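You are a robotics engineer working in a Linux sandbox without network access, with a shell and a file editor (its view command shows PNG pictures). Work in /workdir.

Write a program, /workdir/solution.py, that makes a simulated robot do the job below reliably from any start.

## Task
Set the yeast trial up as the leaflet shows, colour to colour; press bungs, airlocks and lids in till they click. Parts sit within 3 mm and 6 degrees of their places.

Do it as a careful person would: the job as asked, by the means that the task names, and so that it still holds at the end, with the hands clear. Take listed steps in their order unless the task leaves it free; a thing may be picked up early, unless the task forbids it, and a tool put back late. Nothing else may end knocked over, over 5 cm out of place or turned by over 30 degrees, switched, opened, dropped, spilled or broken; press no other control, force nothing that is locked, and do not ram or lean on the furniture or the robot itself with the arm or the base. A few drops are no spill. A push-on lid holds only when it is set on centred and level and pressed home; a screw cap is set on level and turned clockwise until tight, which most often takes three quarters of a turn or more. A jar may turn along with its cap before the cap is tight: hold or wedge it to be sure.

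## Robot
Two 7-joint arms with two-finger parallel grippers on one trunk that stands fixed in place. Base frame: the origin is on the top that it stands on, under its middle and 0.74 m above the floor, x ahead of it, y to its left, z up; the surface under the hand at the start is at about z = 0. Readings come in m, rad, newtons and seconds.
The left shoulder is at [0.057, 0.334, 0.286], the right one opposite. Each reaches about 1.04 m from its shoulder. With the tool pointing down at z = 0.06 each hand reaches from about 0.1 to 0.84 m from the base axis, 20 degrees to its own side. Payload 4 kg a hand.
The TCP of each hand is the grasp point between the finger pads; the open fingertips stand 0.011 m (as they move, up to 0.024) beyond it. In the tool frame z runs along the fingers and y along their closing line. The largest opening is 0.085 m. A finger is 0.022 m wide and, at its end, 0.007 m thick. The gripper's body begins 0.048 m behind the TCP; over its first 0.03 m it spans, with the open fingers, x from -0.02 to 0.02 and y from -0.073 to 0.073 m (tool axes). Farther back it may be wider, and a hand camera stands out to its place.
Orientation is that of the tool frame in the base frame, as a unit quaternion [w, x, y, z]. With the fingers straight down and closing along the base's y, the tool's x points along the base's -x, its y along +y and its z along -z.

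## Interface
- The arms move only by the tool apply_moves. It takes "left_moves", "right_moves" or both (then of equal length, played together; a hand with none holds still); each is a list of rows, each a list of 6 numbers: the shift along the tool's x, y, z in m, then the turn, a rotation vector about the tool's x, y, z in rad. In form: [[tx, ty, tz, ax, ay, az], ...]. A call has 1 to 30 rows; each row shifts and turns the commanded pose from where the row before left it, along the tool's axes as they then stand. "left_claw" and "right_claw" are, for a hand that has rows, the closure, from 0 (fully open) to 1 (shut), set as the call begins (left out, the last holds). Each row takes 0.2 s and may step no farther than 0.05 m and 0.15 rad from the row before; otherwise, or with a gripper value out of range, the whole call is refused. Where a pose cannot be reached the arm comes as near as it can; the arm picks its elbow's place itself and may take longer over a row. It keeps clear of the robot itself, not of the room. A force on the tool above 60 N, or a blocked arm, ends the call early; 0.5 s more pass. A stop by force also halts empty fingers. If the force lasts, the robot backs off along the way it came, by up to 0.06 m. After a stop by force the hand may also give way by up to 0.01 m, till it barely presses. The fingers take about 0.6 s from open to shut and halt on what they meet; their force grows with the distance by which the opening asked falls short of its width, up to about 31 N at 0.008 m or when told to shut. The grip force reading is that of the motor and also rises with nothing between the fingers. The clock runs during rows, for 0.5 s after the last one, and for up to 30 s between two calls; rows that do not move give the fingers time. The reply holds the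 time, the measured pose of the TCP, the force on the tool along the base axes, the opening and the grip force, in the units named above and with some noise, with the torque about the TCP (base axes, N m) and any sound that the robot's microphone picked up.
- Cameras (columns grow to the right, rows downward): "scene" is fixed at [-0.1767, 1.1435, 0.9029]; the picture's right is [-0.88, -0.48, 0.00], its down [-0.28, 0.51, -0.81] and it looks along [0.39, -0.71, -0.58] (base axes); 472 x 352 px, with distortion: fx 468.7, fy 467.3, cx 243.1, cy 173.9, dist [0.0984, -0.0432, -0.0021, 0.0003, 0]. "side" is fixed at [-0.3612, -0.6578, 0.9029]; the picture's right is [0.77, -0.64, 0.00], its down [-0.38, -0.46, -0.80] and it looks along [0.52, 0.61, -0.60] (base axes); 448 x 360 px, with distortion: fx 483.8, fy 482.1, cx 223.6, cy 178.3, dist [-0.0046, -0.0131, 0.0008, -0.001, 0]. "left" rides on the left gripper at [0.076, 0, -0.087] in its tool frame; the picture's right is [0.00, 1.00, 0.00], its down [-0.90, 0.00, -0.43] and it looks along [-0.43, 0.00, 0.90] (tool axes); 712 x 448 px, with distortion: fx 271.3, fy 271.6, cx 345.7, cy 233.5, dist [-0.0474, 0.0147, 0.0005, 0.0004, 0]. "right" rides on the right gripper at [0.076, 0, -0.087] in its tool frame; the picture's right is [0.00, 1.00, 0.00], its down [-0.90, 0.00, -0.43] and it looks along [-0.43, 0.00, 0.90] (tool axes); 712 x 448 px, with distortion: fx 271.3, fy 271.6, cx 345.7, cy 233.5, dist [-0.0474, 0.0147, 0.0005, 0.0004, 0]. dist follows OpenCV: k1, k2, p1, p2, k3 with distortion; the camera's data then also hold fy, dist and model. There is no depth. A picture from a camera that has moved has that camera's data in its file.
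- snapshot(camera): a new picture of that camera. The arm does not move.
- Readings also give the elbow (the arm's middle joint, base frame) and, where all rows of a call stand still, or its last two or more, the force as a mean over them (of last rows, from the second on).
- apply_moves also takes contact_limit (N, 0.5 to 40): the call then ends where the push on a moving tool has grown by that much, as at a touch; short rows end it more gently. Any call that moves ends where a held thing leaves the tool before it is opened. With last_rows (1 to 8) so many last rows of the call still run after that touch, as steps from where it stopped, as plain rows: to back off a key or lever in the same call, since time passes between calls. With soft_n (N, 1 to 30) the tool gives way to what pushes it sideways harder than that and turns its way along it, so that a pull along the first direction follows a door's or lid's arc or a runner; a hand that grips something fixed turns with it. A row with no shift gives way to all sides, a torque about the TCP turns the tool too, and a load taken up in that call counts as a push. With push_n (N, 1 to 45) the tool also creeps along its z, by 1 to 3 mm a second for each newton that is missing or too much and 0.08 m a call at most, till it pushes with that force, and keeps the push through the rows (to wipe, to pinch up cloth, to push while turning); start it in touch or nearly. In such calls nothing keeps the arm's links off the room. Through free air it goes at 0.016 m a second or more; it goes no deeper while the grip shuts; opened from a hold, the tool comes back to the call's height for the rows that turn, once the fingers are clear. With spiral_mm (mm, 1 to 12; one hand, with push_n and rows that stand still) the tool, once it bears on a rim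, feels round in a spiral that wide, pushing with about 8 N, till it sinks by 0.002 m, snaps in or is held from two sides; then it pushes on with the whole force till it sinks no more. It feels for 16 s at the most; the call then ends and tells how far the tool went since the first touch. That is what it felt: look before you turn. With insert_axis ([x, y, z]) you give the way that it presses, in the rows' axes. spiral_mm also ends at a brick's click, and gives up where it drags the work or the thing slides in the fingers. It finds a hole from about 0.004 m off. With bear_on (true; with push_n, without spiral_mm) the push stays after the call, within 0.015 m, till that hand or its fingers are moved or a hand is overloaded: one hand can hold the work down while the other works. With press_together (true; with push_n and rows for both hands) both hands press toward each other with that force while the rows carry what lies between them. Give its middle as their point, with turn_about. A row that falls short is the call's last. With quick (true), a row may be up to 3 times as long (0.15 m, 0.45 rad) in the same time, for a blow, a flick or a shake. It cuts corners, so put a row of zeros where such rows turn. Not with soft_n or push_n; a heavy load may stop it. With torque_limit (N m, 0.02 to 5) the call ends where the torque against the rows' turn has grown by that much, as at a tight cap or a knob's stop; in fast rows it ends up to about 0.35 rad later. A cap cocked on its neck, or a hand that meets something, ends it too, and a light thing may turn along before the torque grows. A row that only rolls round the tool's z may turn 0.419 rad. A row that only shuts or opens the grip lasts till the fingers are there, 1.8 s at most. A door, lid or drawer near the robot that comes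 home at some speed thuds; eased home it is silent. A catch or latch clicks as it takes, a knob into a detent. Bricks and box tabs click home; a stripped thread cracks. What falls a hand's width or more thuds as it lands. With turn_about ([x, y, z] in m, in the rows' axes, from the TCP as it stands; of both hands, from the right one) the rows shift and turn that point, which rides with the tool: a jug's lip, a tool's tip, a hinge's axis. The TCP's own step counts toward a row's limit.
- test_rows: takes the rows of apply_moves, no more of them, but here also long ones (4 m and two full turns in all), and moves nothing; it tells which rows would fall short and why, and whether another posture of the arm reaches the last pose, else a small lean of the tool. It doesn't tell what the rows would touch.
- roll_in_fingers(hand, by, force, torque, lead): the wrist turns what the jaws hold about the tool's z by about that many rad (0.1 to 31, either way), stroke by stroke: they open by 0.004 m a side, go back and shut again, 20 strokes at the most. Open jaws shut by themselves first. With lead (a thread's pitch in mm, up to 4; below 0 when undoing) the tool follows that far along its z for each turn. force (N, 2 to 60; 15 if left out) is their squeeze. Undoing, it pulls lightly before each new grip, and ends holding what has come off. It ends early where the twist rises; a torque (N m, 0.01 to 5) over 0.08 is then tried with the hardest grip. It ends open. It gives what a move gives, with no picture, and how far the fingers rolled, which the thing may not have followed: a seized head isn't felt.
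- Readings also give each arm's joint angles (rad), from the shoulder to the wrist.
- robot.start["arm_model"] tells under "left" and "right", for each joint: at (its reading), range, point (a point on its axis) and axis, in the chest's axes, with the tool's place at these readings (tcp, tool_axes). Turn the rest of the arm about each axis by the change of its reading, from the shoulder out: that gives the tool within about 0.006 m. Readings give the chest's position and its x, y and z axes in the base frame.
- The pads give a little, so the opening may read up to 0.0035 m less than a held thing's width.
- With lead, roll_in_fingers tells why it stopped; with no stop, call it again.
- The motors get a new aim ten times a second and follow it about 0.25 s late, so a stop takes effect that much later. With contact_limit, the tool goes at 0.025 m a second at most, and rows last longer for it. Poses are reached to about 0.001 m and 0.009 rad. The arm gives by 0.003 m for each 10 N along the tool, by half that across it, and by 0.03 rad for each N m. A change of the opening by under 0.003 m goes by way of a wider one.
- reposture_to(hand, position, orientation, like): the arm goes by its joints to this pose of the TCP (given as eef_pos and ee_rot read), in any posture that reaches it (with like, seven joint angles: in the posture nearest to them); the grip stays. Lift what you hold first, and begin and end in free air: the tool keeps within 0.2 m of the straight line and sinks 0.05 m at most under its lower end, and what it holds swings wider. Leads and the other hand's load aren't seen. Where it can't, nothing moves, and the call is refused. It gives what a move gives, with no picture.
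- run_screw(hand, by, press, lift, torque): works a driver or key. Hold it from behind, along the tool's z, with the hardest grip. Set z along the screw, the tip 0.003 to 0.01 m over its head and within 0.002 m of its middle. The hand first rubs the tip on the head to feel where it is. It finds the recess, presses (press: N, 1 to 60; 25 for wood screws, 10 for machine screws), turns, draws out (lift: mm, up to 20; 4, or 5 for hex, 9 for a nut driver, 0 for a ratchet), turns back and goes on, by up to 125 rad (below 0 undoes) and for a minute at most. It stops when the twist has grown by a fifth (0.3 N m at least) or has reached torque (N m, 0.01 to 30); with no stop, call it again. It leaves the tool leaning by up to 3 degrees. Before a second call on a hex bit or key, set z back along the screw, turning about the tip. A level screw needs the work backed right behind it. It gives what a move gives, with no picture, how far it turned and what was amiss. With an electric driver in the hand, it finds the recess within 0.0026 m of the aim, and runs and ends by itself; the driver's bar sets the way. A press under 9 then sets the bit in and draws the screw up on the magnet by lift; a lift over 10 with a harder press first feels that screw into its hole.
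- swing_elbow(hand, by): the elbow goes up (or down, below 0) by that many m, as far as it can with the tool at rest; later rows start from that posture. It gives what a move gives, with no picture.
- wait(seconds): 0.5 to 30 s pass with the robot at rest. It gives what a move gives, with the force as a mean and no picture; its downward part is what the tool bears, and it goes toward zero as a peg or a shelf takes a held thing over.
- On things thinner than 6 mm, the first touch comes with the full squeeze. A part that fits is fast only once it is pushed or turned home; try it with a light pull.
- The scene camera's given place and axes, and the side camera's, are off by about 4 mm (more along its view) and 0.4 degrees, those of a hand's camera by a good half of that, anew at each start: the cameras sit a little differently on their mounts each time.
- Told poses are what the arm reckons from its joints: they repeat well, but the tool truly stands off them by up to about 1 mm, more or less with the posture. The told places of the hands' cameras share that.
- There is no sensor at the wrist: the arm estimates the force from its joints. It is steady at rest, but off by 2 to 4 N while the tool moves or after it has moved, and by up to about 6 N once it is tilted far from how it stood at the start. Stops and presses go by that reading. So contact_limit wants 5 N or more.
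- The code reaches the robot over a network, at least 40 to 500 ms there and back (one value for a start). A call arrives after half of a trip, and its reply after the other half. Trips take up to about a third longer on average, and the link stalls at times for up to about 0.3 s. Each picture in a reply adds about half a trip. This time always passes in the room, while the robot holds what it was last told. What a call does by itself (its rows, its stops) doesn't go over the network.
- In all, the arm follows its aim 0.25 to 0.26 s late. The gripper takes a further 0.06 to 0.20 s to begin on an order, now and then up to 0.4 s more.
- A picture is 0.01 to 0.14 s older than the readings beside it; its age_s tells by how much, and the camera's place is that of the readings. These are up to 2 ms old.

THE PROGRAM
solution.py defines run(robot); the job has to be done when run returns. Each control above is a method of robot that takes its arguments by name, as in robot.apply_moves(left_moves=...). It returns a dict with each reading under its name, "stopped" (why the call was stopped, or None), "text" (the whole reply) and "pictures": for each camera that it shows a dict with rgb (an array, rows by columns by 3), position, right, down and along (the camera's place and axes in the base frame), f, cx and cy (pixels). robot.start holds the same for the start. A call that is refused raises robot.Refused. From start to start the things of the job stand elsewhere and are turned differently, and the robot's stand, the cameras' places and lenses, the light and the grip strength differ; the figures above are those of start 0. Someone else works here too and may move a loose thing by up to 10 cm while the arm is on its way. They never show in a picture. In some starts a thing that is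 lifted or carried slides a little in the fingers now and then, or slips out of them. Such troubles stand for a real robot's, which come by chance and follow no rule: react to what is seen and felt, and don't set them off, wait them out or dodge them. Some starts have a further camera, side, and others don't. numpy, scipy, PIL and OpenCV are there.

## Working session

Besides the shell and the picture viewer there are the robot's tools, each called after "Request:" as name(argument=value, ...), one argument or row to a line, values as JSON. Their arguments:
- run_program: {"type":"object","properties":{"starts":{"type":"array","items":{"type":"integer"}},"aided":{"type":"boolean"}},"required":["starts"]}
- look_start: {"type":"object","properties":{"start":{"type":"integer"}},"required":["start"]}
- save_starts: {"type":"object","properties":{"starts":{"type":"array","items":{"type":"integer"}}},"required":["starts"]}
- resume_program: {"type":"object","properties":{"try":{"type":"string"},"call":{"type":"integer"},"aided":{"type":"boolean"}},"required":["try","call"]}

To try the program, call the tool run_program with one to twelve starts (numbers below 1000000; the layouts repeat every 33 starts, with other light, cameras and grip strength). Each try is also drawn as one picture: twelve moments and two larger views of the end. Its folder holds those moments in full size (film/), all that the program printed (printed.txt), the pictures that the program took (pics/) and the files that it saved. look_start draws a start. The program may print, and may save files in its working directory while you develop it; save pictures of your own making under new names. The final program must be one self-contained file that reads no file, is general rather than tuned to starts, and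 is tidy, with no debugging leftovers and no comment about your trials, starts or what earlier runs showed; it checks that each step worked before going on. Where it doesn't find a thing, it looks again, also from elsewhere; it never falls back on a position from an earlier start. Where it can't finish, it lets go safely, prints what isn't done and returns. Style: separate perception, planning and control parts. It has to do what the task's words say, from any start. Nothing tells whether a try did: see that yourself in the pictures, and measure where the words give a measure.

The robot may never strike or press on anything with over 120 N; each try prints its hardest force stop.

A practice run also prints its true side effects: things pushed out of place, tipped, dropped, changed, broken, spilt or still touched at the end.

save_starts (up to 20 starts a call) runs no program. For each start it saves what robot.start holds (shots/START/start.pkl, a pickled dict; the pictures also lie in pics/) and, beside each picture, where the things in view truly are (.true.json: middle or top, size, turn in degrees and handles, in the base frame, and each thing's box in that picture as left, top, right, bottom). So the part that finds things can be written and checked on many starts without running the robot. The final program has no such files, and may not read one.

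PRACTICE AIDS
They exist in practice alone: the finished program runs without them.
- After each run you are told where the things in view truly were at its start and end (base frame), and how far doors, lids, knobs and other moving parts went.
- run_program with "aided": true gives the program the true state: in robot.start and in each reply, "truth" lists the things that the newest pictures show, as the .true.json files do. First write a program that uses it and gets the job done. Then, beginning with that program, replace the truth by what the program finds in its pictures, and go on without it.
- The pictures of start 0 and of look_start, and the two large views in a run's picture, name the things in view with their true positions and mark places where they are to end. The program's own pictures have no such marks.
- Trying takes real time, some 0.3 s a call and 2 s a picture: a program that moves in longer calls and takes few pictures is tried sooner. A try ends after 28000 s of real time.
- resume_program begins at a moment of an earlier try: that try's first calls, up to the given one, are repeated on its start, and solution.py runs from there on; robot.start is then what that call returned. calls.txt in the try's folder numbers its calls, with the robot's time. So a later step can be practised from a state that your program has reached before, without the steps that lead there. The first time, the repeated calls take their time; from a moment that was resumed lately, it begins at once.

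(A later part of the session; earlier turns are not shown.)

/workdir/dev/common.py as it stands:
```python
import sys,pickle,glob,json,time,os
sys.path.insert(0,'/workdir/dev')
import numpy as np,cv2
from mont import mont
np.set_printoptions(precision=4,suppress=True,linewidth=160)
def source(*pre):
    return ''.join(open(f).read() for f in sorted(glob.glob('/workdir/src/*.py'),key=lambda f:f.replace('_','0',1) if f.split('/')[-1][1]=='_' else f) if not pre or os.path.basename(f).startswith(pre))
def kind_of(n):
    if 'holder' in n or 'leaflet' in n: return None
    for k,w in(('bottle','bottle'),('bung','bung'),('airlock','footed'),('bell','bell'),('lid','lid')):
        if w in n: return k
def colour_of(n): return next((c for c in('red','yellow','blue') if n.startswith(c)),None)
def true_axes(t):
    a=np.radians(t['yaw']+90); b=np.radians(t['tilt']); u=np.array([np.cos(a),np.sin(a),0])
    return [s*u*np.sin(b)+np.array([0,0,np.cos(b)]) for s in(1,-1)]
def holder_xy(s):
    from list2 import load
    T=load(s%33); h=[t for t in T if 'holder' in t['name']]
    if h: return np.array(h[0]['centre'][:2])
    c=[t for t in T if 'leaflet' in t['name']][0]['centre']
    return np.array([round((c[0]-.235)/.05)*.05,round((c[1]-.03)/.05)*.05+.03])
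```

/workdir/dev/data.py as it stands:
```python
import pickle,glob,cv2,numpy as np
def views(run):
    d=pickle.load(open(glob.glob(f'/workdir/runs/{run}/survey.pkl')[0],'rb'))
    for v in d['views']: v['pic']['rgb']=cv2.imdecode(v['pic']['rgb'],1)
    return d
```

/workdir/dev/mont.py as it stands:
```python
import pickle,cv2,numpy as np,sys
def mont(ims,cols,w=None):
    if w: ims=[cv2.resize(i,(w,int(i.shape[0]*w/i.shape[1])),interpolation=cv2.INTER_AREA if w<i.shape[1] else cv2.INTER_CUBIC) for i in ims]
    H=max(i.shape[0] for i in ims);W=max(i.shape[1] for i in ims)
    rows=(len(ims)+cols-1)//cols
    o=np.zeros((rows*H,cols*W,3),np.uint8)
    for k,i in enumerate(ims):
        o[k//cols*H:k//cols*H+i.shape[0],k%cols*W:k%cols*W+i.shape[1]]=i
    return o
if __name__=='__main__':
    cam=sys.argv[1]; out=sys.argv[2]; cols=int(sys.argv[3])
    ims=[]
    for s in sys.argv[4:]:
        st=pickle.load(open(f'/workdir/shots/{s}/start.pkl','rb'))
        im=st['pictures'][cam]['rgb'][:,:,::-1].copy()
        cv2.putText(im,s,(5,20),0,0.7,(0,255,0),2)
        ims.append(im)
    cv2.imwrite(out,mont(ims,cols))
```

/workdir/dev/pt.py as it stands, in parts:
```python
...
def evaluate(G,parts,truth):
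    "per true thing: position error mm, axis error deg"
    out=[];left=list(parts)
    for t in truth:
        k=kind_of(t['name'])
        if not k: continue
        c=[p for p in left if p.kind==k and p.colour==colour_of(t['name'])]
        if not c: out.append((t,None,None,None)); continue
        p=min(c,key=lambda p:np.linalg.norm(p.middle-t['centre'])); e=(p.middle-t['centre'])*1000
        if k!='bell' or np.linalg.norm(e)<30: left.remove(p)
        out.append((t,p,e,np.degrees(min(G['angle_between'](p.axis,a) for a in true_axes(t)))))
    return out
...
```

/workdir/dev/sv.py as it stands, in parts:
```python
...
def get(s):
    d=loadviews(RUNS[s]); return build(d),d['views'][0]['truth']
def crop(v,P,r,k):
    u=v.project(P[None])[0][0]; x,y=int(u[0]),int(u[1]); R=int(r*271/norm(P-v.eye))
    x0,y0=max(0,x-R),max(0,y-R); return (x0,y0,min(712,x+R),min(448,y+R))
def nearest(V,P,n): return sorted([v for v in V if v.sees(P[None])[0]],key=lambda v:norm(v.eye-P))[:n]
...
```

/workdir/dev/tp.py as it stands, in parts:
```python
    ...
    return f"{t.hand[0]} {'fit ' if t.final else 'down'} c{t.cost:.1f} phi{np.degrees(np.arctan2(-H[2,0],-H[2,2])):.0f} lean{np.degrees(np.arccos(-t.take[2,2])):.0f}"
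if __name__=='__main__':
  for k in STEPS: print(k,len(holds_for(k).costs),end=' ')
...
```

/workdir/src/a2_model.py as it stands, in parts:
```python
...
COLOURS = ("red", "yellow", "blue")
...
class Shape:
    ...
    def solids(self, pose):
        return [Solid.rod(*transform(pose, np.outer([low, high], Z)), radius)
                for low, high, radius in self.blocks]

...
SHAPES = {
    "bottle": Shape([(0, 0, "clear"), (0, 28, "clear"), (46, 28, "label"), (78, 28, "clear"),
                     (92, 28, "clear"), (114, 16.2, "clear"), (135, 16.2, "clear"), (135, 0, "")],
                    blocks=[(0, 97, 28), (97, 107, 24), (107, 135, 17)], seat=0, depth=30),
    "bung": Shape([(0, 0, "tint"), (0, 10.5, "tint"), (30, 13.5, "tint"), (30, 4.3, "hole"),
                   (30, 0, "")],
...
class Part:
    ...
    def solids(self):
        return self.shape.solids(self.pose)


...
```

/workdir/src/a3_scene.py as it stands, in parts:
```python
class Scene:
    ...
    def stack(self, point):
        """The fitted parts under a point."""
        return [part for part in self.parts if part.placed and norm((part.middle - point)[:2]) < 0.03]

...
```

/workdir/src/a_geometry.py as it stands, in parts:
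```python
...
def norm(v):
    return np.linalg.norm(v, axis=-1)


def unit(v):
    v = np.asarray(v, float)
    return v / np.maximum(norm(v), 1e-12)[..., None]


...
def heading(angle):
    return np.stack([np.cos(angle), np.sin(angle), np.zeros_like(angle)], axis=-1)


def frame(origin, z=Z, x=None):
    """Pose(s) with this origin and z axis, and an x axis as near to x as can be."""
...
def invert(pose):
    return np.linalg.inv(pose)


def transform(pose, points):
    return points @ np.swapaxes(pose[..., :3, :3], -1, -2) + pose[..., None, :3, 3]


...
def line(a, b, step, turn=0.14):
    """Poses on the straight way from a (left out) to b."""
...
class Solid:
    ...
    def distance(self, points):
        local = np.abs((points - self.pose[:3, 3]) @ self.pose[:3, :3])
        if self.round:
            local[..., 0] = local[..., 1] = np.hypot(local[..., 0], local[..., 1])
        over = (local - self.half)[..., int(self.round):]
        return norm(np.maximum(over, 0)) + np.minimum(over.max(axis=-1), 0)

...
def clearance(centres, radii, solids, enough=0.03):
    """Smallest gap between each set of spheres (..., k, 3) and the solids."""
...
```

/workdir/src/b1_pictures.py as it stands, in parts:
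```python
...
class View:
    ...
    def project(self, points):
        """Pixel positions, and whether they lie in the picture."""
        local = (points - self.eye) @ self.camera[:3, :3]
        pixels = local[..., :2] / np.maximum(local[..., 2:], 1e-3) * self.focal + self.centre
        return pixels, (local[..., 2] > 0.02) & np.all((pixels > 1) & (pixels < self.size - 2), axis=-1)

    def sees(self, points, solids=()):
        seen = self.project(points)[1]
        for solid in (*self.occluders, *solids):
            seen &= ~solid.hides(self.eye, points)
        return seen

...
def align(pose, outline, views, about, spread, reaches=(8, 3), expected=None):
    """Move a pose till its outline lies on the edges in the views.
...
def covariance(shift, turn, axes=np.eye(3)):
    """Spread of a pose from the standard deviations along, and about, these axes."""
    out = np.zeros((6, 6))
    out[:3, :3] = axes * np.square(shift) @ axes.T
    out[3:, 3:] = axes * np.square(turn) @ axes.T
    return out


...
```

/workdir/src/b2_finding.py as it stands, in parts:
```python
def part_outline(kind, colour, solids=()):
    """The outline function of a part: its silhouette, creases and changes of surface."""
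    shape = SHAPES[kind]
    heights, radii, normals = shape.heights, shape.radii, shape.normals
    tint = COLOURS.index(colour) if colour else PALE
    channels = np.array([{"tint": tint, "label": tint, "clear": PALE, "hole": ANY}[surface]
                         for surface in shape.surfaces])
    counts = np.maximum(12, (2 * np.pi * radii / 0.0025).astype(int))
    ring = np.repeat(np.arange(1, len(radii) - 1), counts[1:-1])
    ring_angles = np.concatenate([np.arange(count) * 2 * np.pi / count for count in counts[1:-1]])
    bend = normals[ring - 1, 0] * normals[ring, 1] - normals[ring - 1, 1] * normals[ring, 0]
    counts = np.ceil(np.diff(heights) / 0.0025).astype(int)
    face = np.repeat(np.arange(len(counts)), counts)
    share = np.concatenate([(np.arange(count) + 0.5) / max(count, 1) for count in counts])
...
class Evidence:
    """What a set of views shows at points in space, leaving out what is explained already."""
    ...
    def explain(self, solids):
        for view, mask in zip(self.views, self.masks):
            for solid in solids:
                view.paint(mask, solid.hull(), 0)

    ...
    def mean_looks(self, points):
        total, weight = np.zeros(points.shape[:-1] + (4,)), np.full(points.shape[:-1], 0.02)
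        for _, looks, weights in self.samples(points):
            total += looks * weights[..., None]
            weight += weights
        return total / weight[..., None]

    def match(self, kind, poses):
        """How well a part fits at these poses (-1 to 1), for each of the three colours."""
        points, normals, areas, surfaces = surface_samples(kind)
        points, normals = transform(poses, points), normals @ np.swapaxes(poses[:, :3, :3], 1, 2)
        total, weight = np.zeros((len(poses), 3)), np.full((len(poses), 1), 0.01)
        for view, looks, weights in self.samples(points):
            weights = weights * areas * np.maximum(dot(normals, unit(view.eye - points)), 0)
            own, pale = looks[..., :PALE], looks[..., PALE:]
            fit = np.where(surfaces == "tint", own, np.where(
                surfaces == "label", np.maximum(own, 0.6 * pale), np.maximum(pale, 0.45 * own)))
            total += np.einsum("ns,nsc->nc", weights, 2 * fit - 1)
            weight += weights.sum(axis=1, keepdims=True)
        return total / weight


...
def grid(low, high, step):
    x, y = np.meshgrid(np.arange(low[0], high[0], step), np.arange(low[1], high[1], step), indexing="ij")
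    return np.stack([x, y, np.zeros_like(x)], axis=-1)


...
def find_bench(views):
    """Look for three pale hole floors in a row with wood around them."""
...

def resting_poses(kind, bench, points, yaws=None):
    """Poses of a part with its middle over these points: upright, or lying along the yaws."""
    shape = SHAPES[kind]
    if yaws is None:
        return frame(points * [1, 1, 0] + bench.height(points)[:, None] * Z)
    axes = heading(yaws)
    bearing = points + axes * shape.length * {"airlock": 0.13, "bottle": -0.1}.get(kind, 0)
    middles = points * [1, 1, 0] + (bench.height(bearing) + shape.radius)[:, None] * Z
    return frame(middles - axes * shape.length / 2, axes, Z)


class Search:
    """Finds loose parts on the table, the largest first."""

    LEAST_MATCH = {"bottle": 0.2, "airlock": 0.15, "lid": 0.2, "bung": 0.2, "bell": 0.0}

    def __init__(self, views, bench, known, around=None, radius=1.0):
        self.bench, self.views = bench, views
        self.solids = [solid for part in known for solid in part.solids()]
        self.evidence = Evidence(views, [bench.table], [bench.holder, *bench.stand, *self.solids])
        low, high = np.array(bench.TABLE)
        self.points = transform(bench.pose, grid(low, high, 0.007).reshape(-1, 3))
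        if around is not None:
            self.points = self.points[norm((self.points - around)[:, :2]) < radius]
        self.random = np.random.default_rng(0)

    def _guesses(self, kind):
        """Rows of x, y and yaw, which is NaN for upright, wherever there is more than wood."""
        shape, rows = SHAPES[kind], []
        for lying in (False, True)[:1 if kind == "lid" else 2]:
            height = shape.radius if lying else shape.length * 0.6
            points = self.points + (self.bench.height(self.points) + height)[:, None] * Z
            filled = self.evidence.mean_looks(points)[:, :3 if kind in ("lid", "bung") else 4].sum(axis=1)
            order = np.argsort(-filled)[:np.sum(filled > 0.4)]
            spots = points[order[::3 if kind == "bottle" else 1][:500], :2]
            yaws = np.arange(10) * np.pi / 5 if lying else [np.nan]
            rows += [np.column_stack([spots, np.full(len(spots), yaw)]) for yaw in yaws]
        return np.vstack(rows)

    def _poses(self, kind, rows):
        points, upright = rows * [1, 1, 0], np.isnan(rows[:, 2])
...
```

View /workdir/dev/a.png

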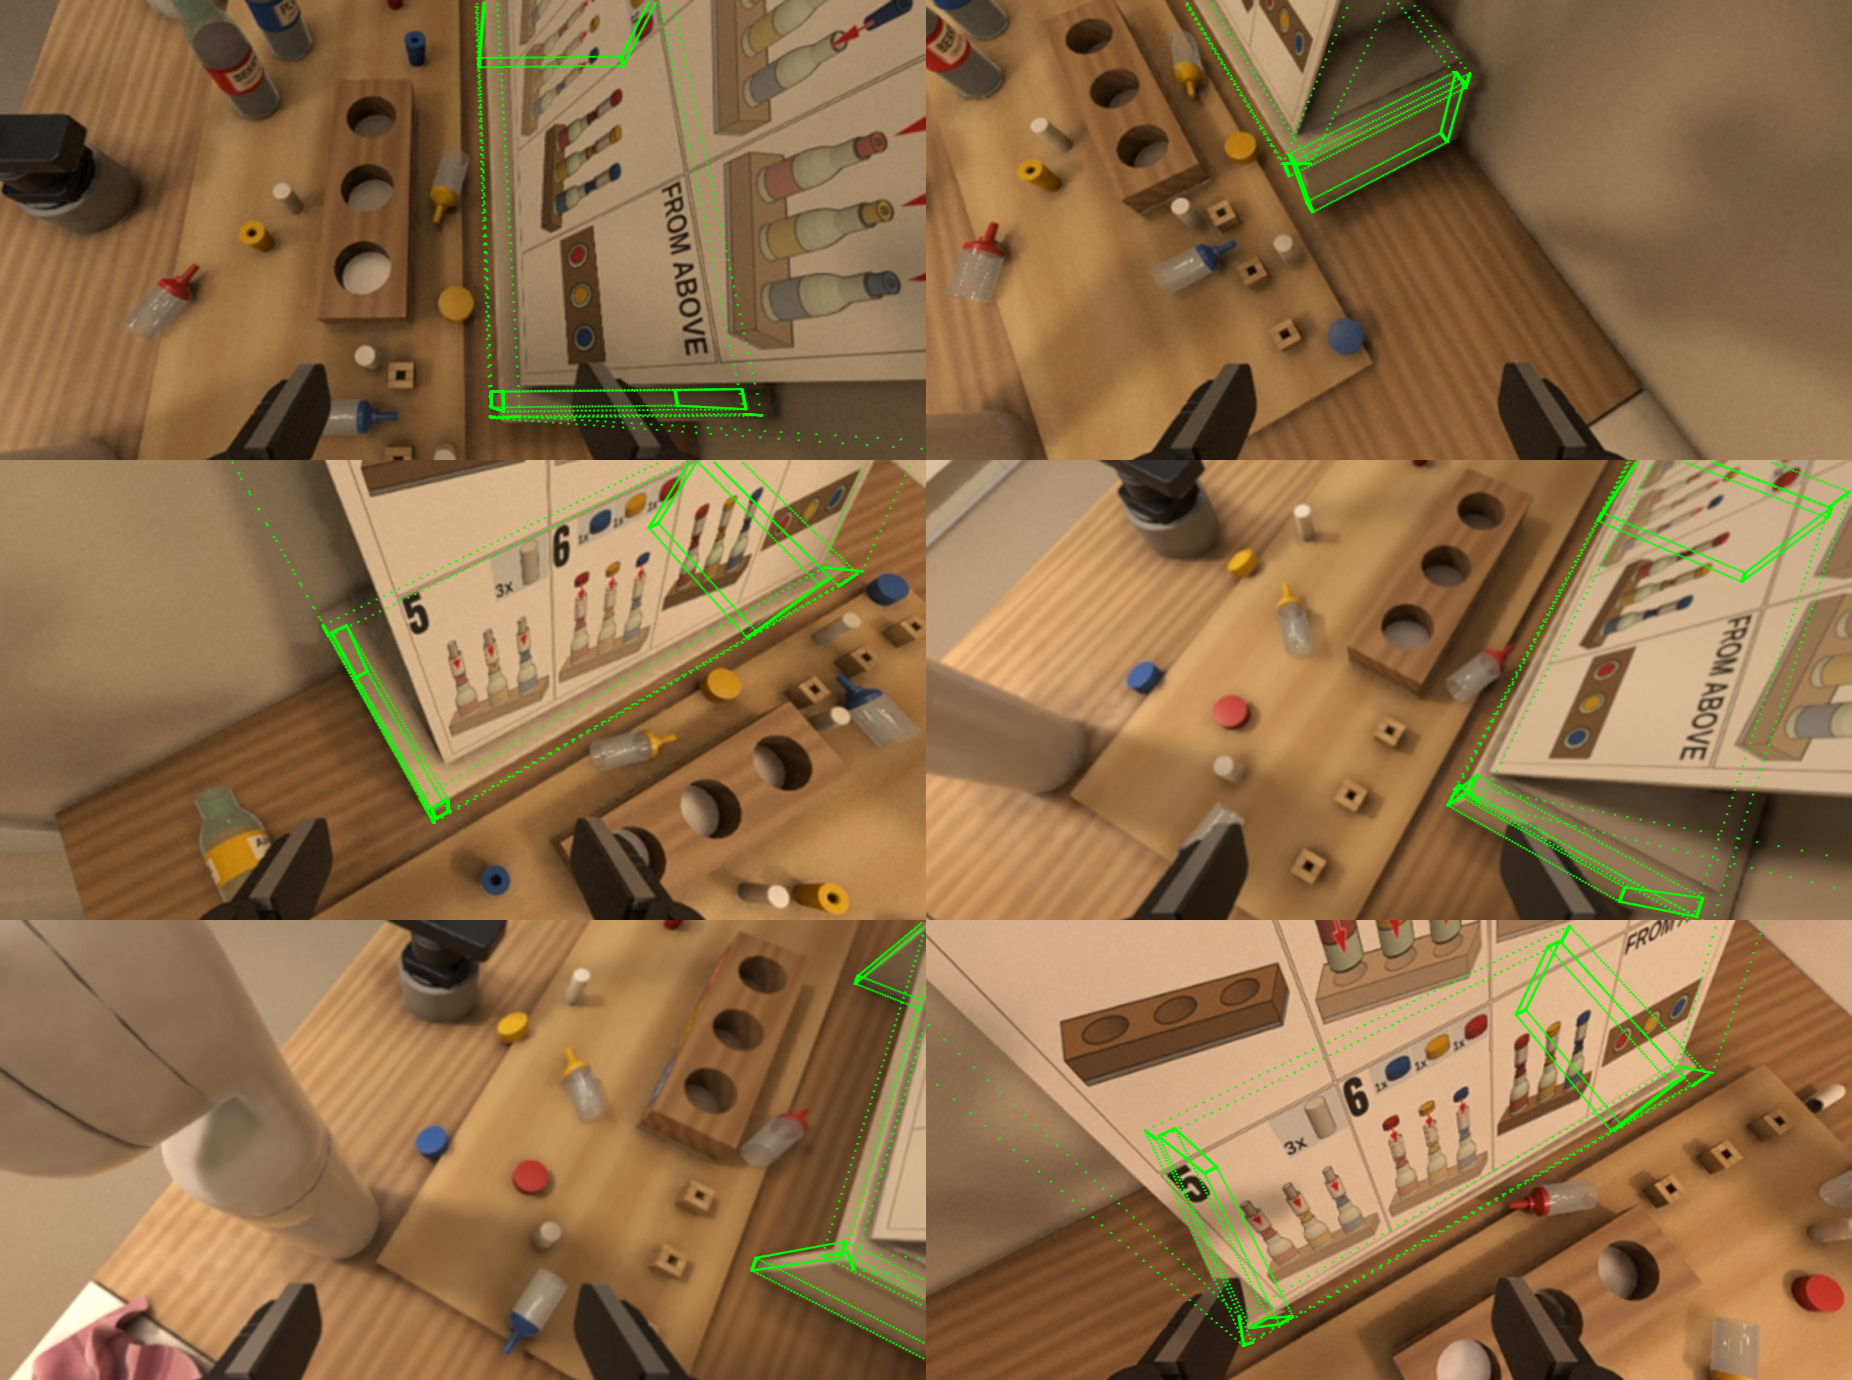

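```bash
cd /workdir; rm -f dev/[abc].png; cat > dev/t9.py <<'E'
from sv import *
ims=[]
def show(V,t,r,n=3):
    P=np.array(t['centre'])
    for v in (nearest(V,P,n)*3)[:n]:
        x0,y0,x1,y1=crop(v,P,r,1); a=v.rgb[y0:y1,x0:x1,::-1]; L=v.looks[y0:y1,x0:x1].astype(float)
        b=np.clip(L[...,:1]*[0,0,1]+L[...,1:2]*[0,1,1]+L[...,2:3]*[1,0,0]+L[...,3:]*[.6,.6,.6],0,255).astype(np.uint8)
        ims.extend(cv2.resize(i,(200,200),interpolation=cv2.INTER_CUBIC) for i in((255*(a/255.)**.75).astype(np.uint8),b))
for s,f,r in((3,lambda t:'yellow-lab' in t['name'],.085),(5,lambda t:'yellow-lab' in t['name'],.085),(21,lambda t:'yellow-lab' in t['name'],.085),(20,lambda t:'bell' in t['name'] and t['tilt']>5,.035),(21,lambda t:'bell' in t['name'] and t['tilt']>5,.035),(12,lambda t:'bung' in t['name'] and t['tilt']>5,.035),(4,lambda t:'lid' in t['name'] and t['tilt']>5,.035)):
    V,T=get(s); show(V,[t for t in T if f(t)][0],r,4)
cv2.imwrite('dev/a.png',mont(ims,8))
E
python3 dev/t9.py
```

```text
(no output)
```

View /workdir/dev/a.png

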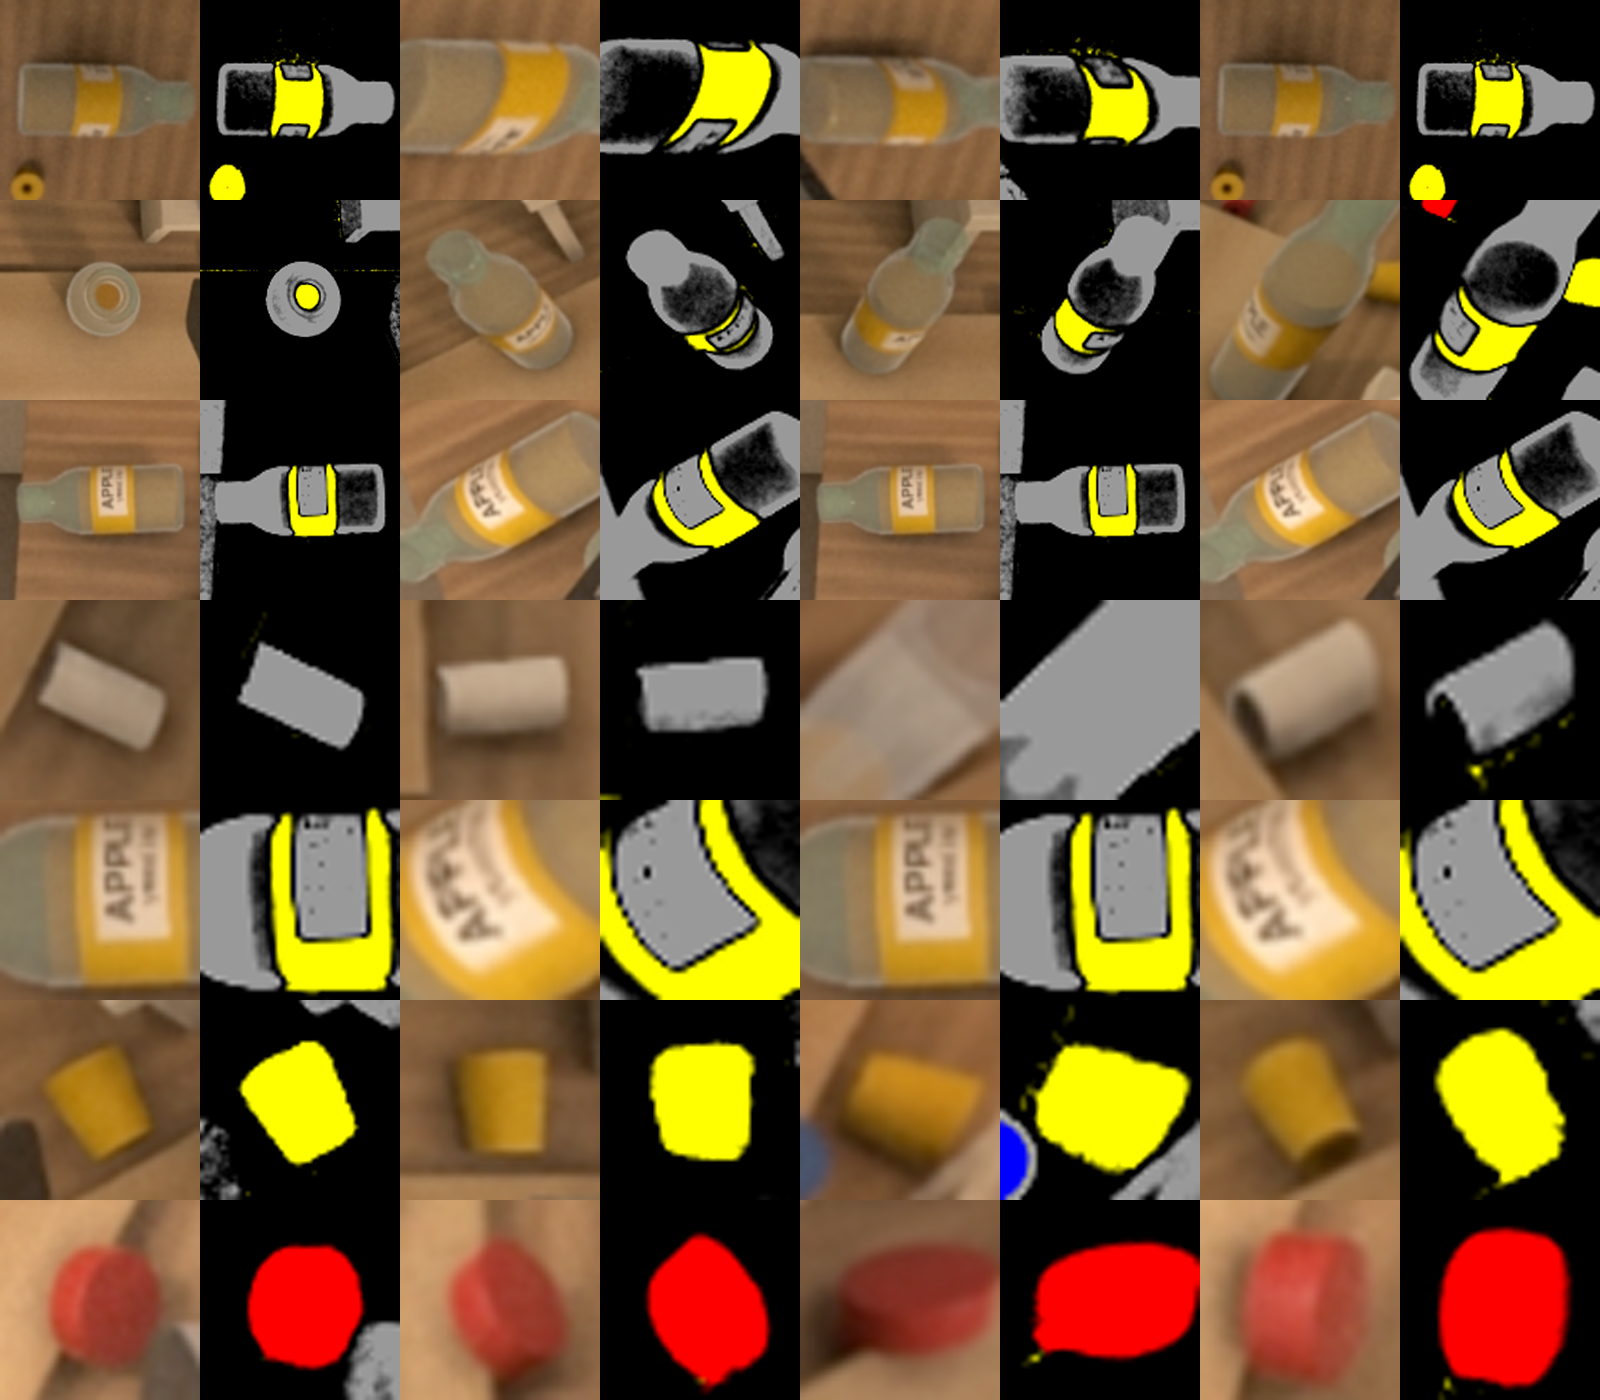

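```bash
cd /workdir; rm -f dev/[abc].png; python3 - <<'E'
p='/workdir/src/b2_finding.py'; s=open(p).read()
a=s.index('def resting_poses')
s=s[:a]+'''def resting_poses(kind, bench, points, yaws=None):
    """Poses of a part with its middle over these points: upright, or lying along the yaws."""
    shape = SHAPES[kind]
    if yaws is None:
        return frame(points * [1, 1, 0] + bench.height(points)[:, None] * Z)
    axes = heading(yaws)
    bearing = points + axes * shape.length * {"airlock": 0.08, "bottle": -0.1}.get(kind, 0)
    radius, slope = (0.012, 0.1) if kind == "bung" else (shape.radius, 0)
    middles = points * [1, 1, 0] + (bench.height(bearing) + radius)[:, None] * Z
    axes = unit(axes + slope * Z)
    return frame(middles - axes * shape.length / 2, axes, Z)


def flipped(kind, pose):
    """The part in the same place, end for end."""
    return frame(transform(pose, SHAPES[kind].length * Z[None])[0], -pose[:3, 2])


class Fitter:
    """Fits loose parts to what a set of views shows."""

    def __init__(self, views, bench, known):
        self.views, self.bench = list(views), bench
        self.solids = [solid for part in known for solid in part.solids()]
        self.evidence = Evidence(views, [bench.table], [bench.holder, *bench.stand, *self.solids])

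    def add(self, part):
        self.solids += part.solids()
        self.evidence.explain(part.solids())

    def match(self, kind, colour, pose):
        return self.evidence.match(kind, pose[None])[0, COLOURS.index(colour) if colour else 0]

    def _rest(self, kind, pose):
        """The pose at rest on level ground that is nearest to this one."""
        middle, axis = transform(pose, SHAPES[kind].length / 2 * Z[None]), pose[:3, 2]
        if abs(axis[2]) < 0.7:
            return resting_poses(kind, self.bench, middle, np.arctan2(axis[1:2], axis[:1]))[0]
        upright = resting_poses(kind, self.bench, middle)[0]
        return upright if axis[2] > 0 else flipped(kind, upright)

    def _leaning(self, kind, pose):
        """Poses of a lid that has slipped off the board's edge, if it is near that edge."""
        middle = transform(pose, SHAPES[kind].length / 2 * Z[None])[0] * [1, 1, 0]
        board = self.bench.board
        if kind != "lid" or abs(board.distance(middle)) > 0.02:
            return []
        out = unit([board.distance(middle + 0.001 * way) - board.distance(middle) for way in (X, Y, 0 * Z)])
        axes = [np.sign(pose[2, 2]) * (np.cos(tilt) * Z + np.sin(tilt) * out) for tilt in (0.35, 0.6)]
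        return [frame(middle + 0.015 * Z - axis * SHAPES[kind].length / 2, axis) for axis in axes]

    def settle(self, kind, colour, pose, reaches=(6, 3)):
        """Gives the best pose near this one, and how much of its outline is found."""
        middle = SHAPES[kind].length / 2 * Z
        point = transform(pose, middle[None])
        fixed = [self.bench.holder, *self.bench.stand, *self.bench.sockets, self.bench.board, *self.solids]
        fixed = [solid for solid in fixed if solid.distance(point[0]) < 0.15]
        views = sorted(self.views, key=lambda view: norm(view.eye - point[0]) + 0.3 * ~view.sees(point, fixed)[0])
        outline = part_outline(kind, colour, fixed)

        def fit(start, rise, lean, reaches):
            spread = covariance([0.01, 0.01, rise], [lean, lean, 0.3])
            return align(start, outline, views[:4], middle, spread, reaches)
        fits = [fit(start, 0.003, 0.1, reaches) for start in (pose, *self._leaning(kind, pose))]
        loose, loose_support = max(fits, key=lambda result: result[1])
        level, support = fit(self._rest(kind, loose), 0.0001, 0.002, (3, 2))
        loose, loose_support = fit(loose, 0.002, 0.1, (3, 2))
        return (level, support) if support > 0.85 * loose_support else (loose, loose_support)


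class Search(Fitter):
    """Finds loose parts on the table."""

    LEAST_MATCH, LEAST_SUPPORT = 0.15, 0.3

    def __init__(self, views, bench, known, around=None, radius=1.0):
        super().__init__(views, bench, known)
        low, high = np.array(bench.TABLE)
        self.points = transform(bench.pose, grid(low, high, 0.007).reshape(-1, 3))
        if around is not None:
            self.points = self.points[norm((self.points - around)[:, :2]) < radius]
        self.random = np.random.default_rng(0)

    def _guesses(self, kind):
        """Rows of x, y and yaw, which is NaN for upright, wherever there is more than wood."""
        shape, rows = SHAPES[kind], []
        channels = {"lid": slice(PALE), "bung": slice(PALE), "bell": slice(PALE, None)}.get(kind, slice(None))
        for lying in (False, True):
            height = shape.radius if lying else shape.length * 0.55
            points = self.points + (self.bench.height(self.points) + height)[:, None] * Z
            filled = self.evidence.mean_looks(points)[:, channels].sum(axis=1)
            order = np.argsort(-filled)[:np.sum(filled > 0.45)]
            spots = points[order[::3 if kind == "bottle" else 1][:400], :2]
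            yaws = np.arange(10) * np.pi / 5 if lying else [np.nan]
            rows += [np.column_stack([spots, np.full(len(spots), yaw)]) for yaw in yaws]
        return np.vstack(rows)

    def _poses(self, kind, rows):
        points = np.column_stack([rows[:, :2], np.zeros(len(rows))])
        return np.where(np.isnan(rows[:, 2:, None]), resting_poses(kind, self.bench, points),
                        resting_poses(kind, self.bench, points, np.nan_to_num(rows[:, 2])))

    def _match(self, kind, rows):
        scores = np.empty((len(rows), 3))
        for k in range(0, len(rows), 400):
            poses = self._poses(kind, rows[k:k + 400])
            middles = transform(poses, SHAPES[kind].length / 2 * Z[None])
            taken = clearance(middles, 0, [self.bench.holder, *self.solids]) < 0.004
            scores[k:k + 400] = np.where(taken[:, None], -1, self.evidence.match(kind, poses))
        return scores

    def _climb(self, kind, row, channel):
        for scale in (1, 0.5):
            rows = row + self.random.normal(size=(30, 3)) * [0.004, 0.004, 0.2] * scale
            rows[0] = row
            row = rows[self._match(kind, rows)[:, channel].argmax()]
        return self._poses(kind, row[None])[0]

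    def find(self, kind, colours):
        """The parts of this kind that are to be seen, one at the most for each colour given."""
        rows, colours, found = self._guesses(kind), list(colours), []
        scores, upright = self._match(kind, rows), np.isnan(rows[:, 2])
        for _ in range(len(colours) + 4):
            channels = [COLOURS.index(colour) if colour else 0 for colour in colours]
            if not colours or not len(rows) or scores[:, channels].max() < 0:
                break
            best, choice = np.unravel_index(scores[:, channels].argmax(), (len(rows), len(channels)))
            colour, channel = colours[choice], channels[choice]
            near = norm(rows[:, :2] - rows[best, :2]) < max(0.02, 0.5 * SHAPES[kind].length)
            starts = [self._climb(kind, rows[group][scores[group, channel].argmax()], channel)
                      for group in (near & upright, near & ~upright) if group.any()]
            if kind == "bung":
                starts += [flipped(kind, start) for start in starts]
            fits = [self.settle(kind, colour, start) for start in starts]
            fits = [(pose, support, self.match(kind, colour, pose)) for pose, support in fits]
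            pose, support, score = max(fits, key=lambda fit: fit[1] + 0.4 * fit[2])
            if score < self.LEAST_MATCH or support < self.LEAST_SUPPORT:
                scores[near, channel] = -1
                continue
            found.append(Part(kind, colours.pop(choice), pose, views=self.views))
            found[-1].score, found[-1].support = score, support
            self.add(found[-1])
            near = norm(rows[:, :2] - rows[best, :2]) < SHAPES[kind].length + 0.05
            scores[near] = np.minimum(scores[near], self._match(kind, rows[near]))
        return found


'''
s=s.replace('''            fit = np.where(surfaces == "tint", own, np.where(
                surfaces == "label", np.maximum(own, 0.6 * pale), np.maximum(pale, 0.45 * own)))
''','''            fit = np.select([surfaces == "tint", surfaces == "label", surfaces == "juice"],
                            [own, np.maximum(own, 0.55 * pale), np.maximum(pale, [0.2, 0.5, 0.2])],
                            np.maximum(pale, 0.45 * own))
''').replace('''{"tint": tint, "label": tint, "clear": PALE, "hole": ANY}[surface]''','''{"tint": tint, "label": tint, "hole": ANY}.get(surface, PALE)''').replace("np.full((len(poses), 1), 0.01)","np.full((len(poses), 1), 0.03)")
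open(p,'w').write(s)
p='/workdir/src/a2_model.py'; s=open(p).read()
s=s.replace('''[(0, 0, "clear"), (0, 28, "clear"), (46, 28, "label"), (78, 28, "clear"),''','''[(0, 0, "juice"), (0, 28, "juice"), (46, 28, "label"), (78, 28, "juice"),''')
open(p,'w').write(s)
p='/workdir/dev/pt.py'; s=open(p).read()
s=s.replace("np.degrees(min(G['angle_between'](p.axis,a) for a in true_axes(t)))","np.degrees(np.arccos(p.axis[2]))-t['tilt'] if k=='lid' else np.degrees(min(G['angle_between'](p.axis,a) for a in true_axes(t)))")
open(p,'w').write(s)
E
cat > dev/t10.py <<'E'
from sv import *
import collections
def detect(V):
    B=find_bench(V); S=Search(V,B,[]); parts=[]
    for k in('bottle','airlock','lid','bung','bell'): parts+=S.find(k,COLOURS if k!='bell' else [None]*3)
    return B,parts
if __name__=='__main__':
  E=collections.defaultdict(list)
  for s in map(int,sys.argv[1:]):
    V,T=get(s); t0=time.time(); B,parts=detect(V)
    print(s,'bench',((B.pose[:2,3]-holder_xy(s))*1000).round(1),np.degrees(B.pose[1,0]).round(2),f'{time.time()-t0:.1f}s')
    for t,p,e,a in evaluate(G,parts,T):
        if p is None or norm(e)>3.2 or abs(a)>5: print('  ',t['name'][:18].ljust(18),t['tilt'],t['centre'],*(('MISSED',) if p is None else (e.round(1),round(a,1),round(p.score,2),round(p.support,2))))
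        else: E[p.kind,t['tilt']>10].append([*e,a,p.score,p.support])
  for k,v in sorted(E.items()): v=np.array(v); print(k,len(v),v[:,:4].mean(0).round(1),v[:,:4].std(0).round(1),v[:,4:].min(0).round(2),v[:,4:].mean(0).round(2))
E
export OPENBLAS_NUM_THREADS=1; (python3 dev/t10.py 0 1 2 3 4 5 > /tmp/p1.txt 2>&1 & python3 dev/t10.py 9 12 19 20 21 24 > /tmp/p2.txt 2>&1; wait); cat /tmp/p1.txt /tmp/p2.txt
```

```text
Traceback (most recent call last):
  File "/workdir/dev/t10.py", line 10, in <module>
    V,T=get(s); t0=time.time(); B,parts=detect(V)
                                        ~~~~~~^^^
  File "/workdir/dev/t10.py", line 5, in detect
    for k in('bottle','airlock','lid','bung','bell'): parts+=S.find(k,COLOURS if k!='bell' else [None]*3)
                                                             ~~~~~~^^^^^^^^^^^^^^^^^^^^^^^^^^^^^^^^^^^^^^
  File "<string>", line 860, in find
  File "<string>", line 790, in settle
  File "<string>", line 789, in fit
  File "<string>", line 491, in align
  File "<string>", line 567, in outline
  File "<string>", line 59, in invert
numpy.linalg.LinAlgError: Singular matrix
Traceback (most recent call last):
  File "/workdir/dev/t10.py", line 10, in <module>
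    V,T=get(s); t0=time.time(); B,parts=detect(V)
                                        ~~~~~~^^^
  File "/workdir/dev/t10.py", line 5, in detect
    for k in('bottle','airlock','lid','bung','bell'): parts+=S.find(k,COLOURS if k!='bell' else [None]*3)
                                                             ~~~~~~^^^^^^^^^^^^^^^^^^^^^^^^^^^^^^^^^^^^^^
  File "<string>", line 860, in find
  File "<string>", line 790, in settle
  File "<string>", line 789, in fit
  File "<string>", line 491, in align
  File "<string>", line 567, in outline
  File "<string>", line 59, in invert
numpy.linalg.LinAlgError: Singular matrix
```

```bash
cd /workdir; python3 - <<'E'
p='/workdir/src/b2_finding.py'; s=open(p).read()
s=s.replace('''if kind != "lid" or abs(board.distance(middle)) > 0.02:''','''if kind != "lid" or abs(pose[2, 2]) < 0.5 or abs(board.distance(middle)) > 0.02:''')
open(p,'w').write(s)
p='/workdir/dev/common.py'; s=open(p).read()
s=s.replace("def source(*pre):","""def source(*pre):
    import linecache
    t=text(*pre); linecache.cache['<src>']=(len(t),None,t.splitlines(True),'<src>'); return compile(t,'<src>','exec')
def text(*pre):""")
open(p,'w').write(s)
E
export OPENBLAS_NUM_THREADS=1; (python3 dev/t10.py 0 1 2 3 4 5 > /tmp/p1.txt 2>&1 & python3 dev/t10.py 9 12 19 20 21 24 > /tmp/p2.txt 2>&1; wait); cat /tmp/p1.txt /tmp/p2.txt
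```

```text
0 bench [-0.9  0.8] 0.11 8.5s
1 bench [-0.4  0.6] 0.14 7.9s
   yellow-labelled tr 0 [0.256, 0.133, 0.08] MISSED
2 bench [ 1. -1.] -0.06 8.7s
   airlock bell       0 [0.268, -0.289, 0.03] [ 44.7 691.8 -14.5] 9.9 0.84 0.32
   yellow-labelled tr 0 [0.407, 0.225, 0.08] MISSED
   airlock bell       0 [0.472, -0.232, 0.03] [-159.3  634.8  -14.5] 9.9 0.84 0.32
   blue-labelled tria 90 [0.315, 0.344, 0.028] MISSED
   airlock bell       0 [0.2, -0.341, 0.03] [112.7 743.8 -14.5] 9.9 0.84 0.32
3 bench [0.7 1.7] -0.12 9.1s
   red-labelled trial 0 [0.241, -0.018, 0.08] MISSED
   yellow-labelled tr 90 [0.549, 0.378, 0.028] [-307.6 -394.7   51.4] 90.0 0.57 0.39
   airlock bell       0 [0.266, -0.384, 0.03] [135.3 -82.  -12. ] 0.0 0.65 0.73
   blue airlock lid   0 [0.151, -0.447, 0.019] [ 0.6 -0.  -2.1] 50.0 0.7 0.58
4 bench [-0.  -0.6] 0.2 9.6s
   red-labelled trial 0 [0.234, 0.371, 0.08] [ 0.7 -0.9 -6.4] 2.2 0.67 0.51
   airlock bell       0 [0.177, -0.32, 0.03] [223.  917.8 -20. ] 90.0 0.71 0.32
   yellow-labelled tr 0 [0.236, 0.218, 0.08] MISSED
   airlock bell       0 [0.318, -0.212, 0.03] [ 82.  809.8 -20. ] 90.0 0.71 0.32
   blue-labelled tria 90 [0.396, 0.547, 0.028] MISSED
   airlock bell       0 [0.457, -0.21, 0.03] [-57.  807.8 -20. ] 90.0 0.71 0.32
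   red-footed airlock 0 [0.216, -0.406, 0.044] MISSED
   blue-footed airloc 90 [0.252, -0.189, 0.028] MISSED
5 bench [-0.6 -0.2] -0.18 9.0s
   airlock bell       0 [0.305, 0.206, 0.03] [149.3 205.    3.9] 2.7 0.36 0.33
   yellow-labelled tr 0 [0.474, 0.418, 0.08] [-170.4  134.5   -0.5] 0.0 0.52 0.64
   airlock bell       0 [0.346, -0.27, 0.03] [145.6 294.5   2.5] 0.9 0.55 0.6
   blue-labelled tria 0 [0.303, 0.553, 0.08] MISSED
   red bung           84 [0.401, 0.581, 0.012] [  94.  -851.4    7.9] 64.7 0.81 0.37
   red airlock lid    0 [0.496, -0.273, 0.019] [-98.1 849.3  -0. ] 90.0 0.6 0.37
   yellow bung        84 [0.534, 0.559, 0.012] [-355.6 -694.4    8.6] 41.9 0.75 0.3
   yellow airlock lid 0 [0.18, -0.136, 0.019] [351.3 690.   -0. ] 90.0 0.71 0.32
('airlock', False) 3 [ 0.1  1.  -0.7  0.1] [1.4 0.5 1.  0.2] [0.46 0.39] [0.54 0.52]
('airlock', True) 13 [-0.3  0.3  0.   0.5] [0.8 1.1 0.  0.4] [0.7  0.44] [0.76 0.61]
('bell', False) 9 [0.1 0.4 0.  0.2] [0.7 0.6 1.1 0.3] [0.19 0.38] [0.5  0.66]
('bottle', False) 7 [-0.5  0.4 -0.5  0.1] [0.8 0.9 0.  0. ] [0.27 0.34] [0.65 0.39]
('bottle', True) 1 [-0.6  0.5  0.   0.7] [0. 0. 0. 0.] [0.63 0.37] [0.63 0.37]
('bung', False) 15 [ 0.2  0.3 -0.   0. ] [0.8 1.  0.  0. ] [0.46 0.5 ] [0.76 0.64]
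('lid', False) 10 [-0.2 -0.1 -0.5  0. ] [0.9 0.8 0.  0. ] [0.57 0.52] [0.78 0.58]
('lid', True) 5 [-0.3  0.5 -0.9 -0.3] [0.5 1.1 0.9 1.1] [0.66 0.59] [0.77 0.64]
9 bench [-0.7  1.4] 0.18 7.6s
12 bench [-0.1  0.2] 0.33 9.7s
   yellow-labelled tr 0 [0.254, 0.172, 0.08] MISSED
19 bench [-1.   1.2] -0.08 7.1s
   blue airlock lid   37 [0.51, 0.057, 0.017] [-1.8  1.3 -0.6] -13.1 0.45 0.34
20 bench [-1.3  1.5] -0.37 9.1s
   airlock bell       89 [0.528, -0.215, 0.01] [-2.3  1.   3.2] 7.7 0.62 0.65
   airlock bell       0 [0.297, -0.063, 0.03] [-2.2  2.6  0. ] 0.0 0.24 0.45
   red bung           0 [0.225, 0.335, 0.027] [-3.2  2.6  0. ] 0.0 0.61 0.62
   red airlock lid    0 [0.349, -0.091, 0.019] [-2.3  2.3 -0.5] 0.0 0.74 0.47
   yellow bung        0 [0.314, 0.202, 0.027] [-2.7  2.   0. ] 0.0 0.81 0.56
   yellow airlock lid 0 [0.28, 0.105, 0.019] [-3.1  1.9 -0.5] 0.0 0.72 0.5
   blue bung          0 [0.303, 0.467, 0.027] [-1.7  0.6  3.1] 2.1 0.45 0.67
   blue airlock lid   34 [0.169, 0.215, 0.016] [-2.5  0.3  2.2] -0.9 0.76 0.5
21 bench [-1.1 -1. ] 0.2 9.1s
   red-labelled trial 0 [0.192, 0.342, 0.08] [-1.9 -0.9 -6.5] 2.6 0.61 0.44
24 bench [-0.   0.4] -0.16 10.6s
   airlock bell       0 [0.231, -0.174, 0.03] [133.2 -25.1   0. ] 0.0 0.29 0.6
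('airlock', False) 2 [-0.2  1.2 -0.   0. ] [0.7 1.6 0.  0. ] [0.46 0.5 ] [0.56 0.55]
('airlock', True) 16 [-0.9  0.8  0.1  0.4] [0.8 1.  0.3 0.6] [0.73 0.49] [0.77 0.59]
('bell', False) 14 [-0.7  0.8 -0.   0. ] [0.8 0.9 0.  0. ] [0.19 0.47] [0.32 0.57]
('bell', True) 1 [-1.3  0.7 -0.   1. ] [0. 0. 0. 0.] [0.67 0.54] [0.67 0.54]
('bottle', False) 12 [-0.3  0.2 -0.5  0.1] [1.  0.5 0.1 0. ] [0.35 0.36] [0.66 0.43]
('bottle', True) 4 [-0.2 -0.3 -0.   0.3] [1.5 0.8 0.  0.1] [0.33 0.44] [0.46 0.49]
('bung', False) 14 [-0.2  0.6  0.   0. ] [1.3 0.7 0.  0. ] [0.53 0.44] [0.73 0.66]
('bung', True) 1 [-0.1  0.1 -0.   3.9] [0. 0. 0. 0.] [0.89 0.57] [0.89 0.57]
('lid', False) 12 [-0.4  0.8 -0.5  0. ] [0.6 1.  0.  0. ] [0.45 0.52] [0.75 0.62]
('lid', True) 2 [-1.8 -1.   0.4 -0.4] [0.2 0.2 0.3 0.4] [0.66 0.62] [0.77 0.63]
```

```bash
cd /workdir; rm -f dev/[abc].png; cat > dev/t11.py <<'E'
from sv import *
ims=[]
for s,c in((21,'yellow'),(24,'red'),(4,'blue')):
    V,T=get(s); B=find_bench(V); t=[t for t in T if t['name'].startswith(c+'-lab')][0]; P=np.array(t['centre']); F=Fitter(V,B,[])
    fits=[F.settle('bottle',c,frame(P-a*.0675,a)) for a in true_axes(t)]; pose,sup=max(fits,key=lambda f:F.match('bottle',c,f[0])); print(sup,pose[:3,3]+pose[:3,2]*.0675-P)
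    # rectified side view
    for v in nearest(V,P,2):
        L=frame(pose[:3,3],pose[:3,2],v.eye-P); h,r=np.meshgrid(np.arange(-10,146,1/6)/1000,np.arange(-36,36,1/6)/1000)
        u=v.project(transform(L,np.stack([0*h,r,h],-1).reshape(-1,3)))[0].reshape(*h.shape,2).astype(np.float32)
        im=cv2.remap((255*(v.rgb[:,:,::-1]/255.)**.75).astype(np.uint8),u,None,cv2.INTER_CUBIC)
        S=SHAPES['bottle']
        for sg in(-1,1):
            for a,b in zip(S.heights,S.radii): cv2.circle(im,(int((a*1000+10)*6),int((sg*b*1000+36)*6)),2,(0,255,0),-1)
        for x in range(0,140,10): cv2.line(im,((x+10)*6,0),((x+10)*6,10),(255,255,255)); cv2.putText(im,str(x),((x+10)*6,22),0,.4,(255,255,255))
        e=transform(invert(L),v.eye[None])[0]; cv2.putText(im,str((e*1000).round()),(5,420),0,.5,(255,255,255))
        ims.append(im)
cv2.imwrite('dev/a.png',mont(ims,2))
E
python3 dev/t11.py
```

```text
0.4758117292329135 [ 0.0016  0.0008 -0.    ]
0.5297553187418835 [ 0.0006 -0.0014 -0.0001]
0.4778864543028358 [ 0.0013 -0.0009  0.    ]
```

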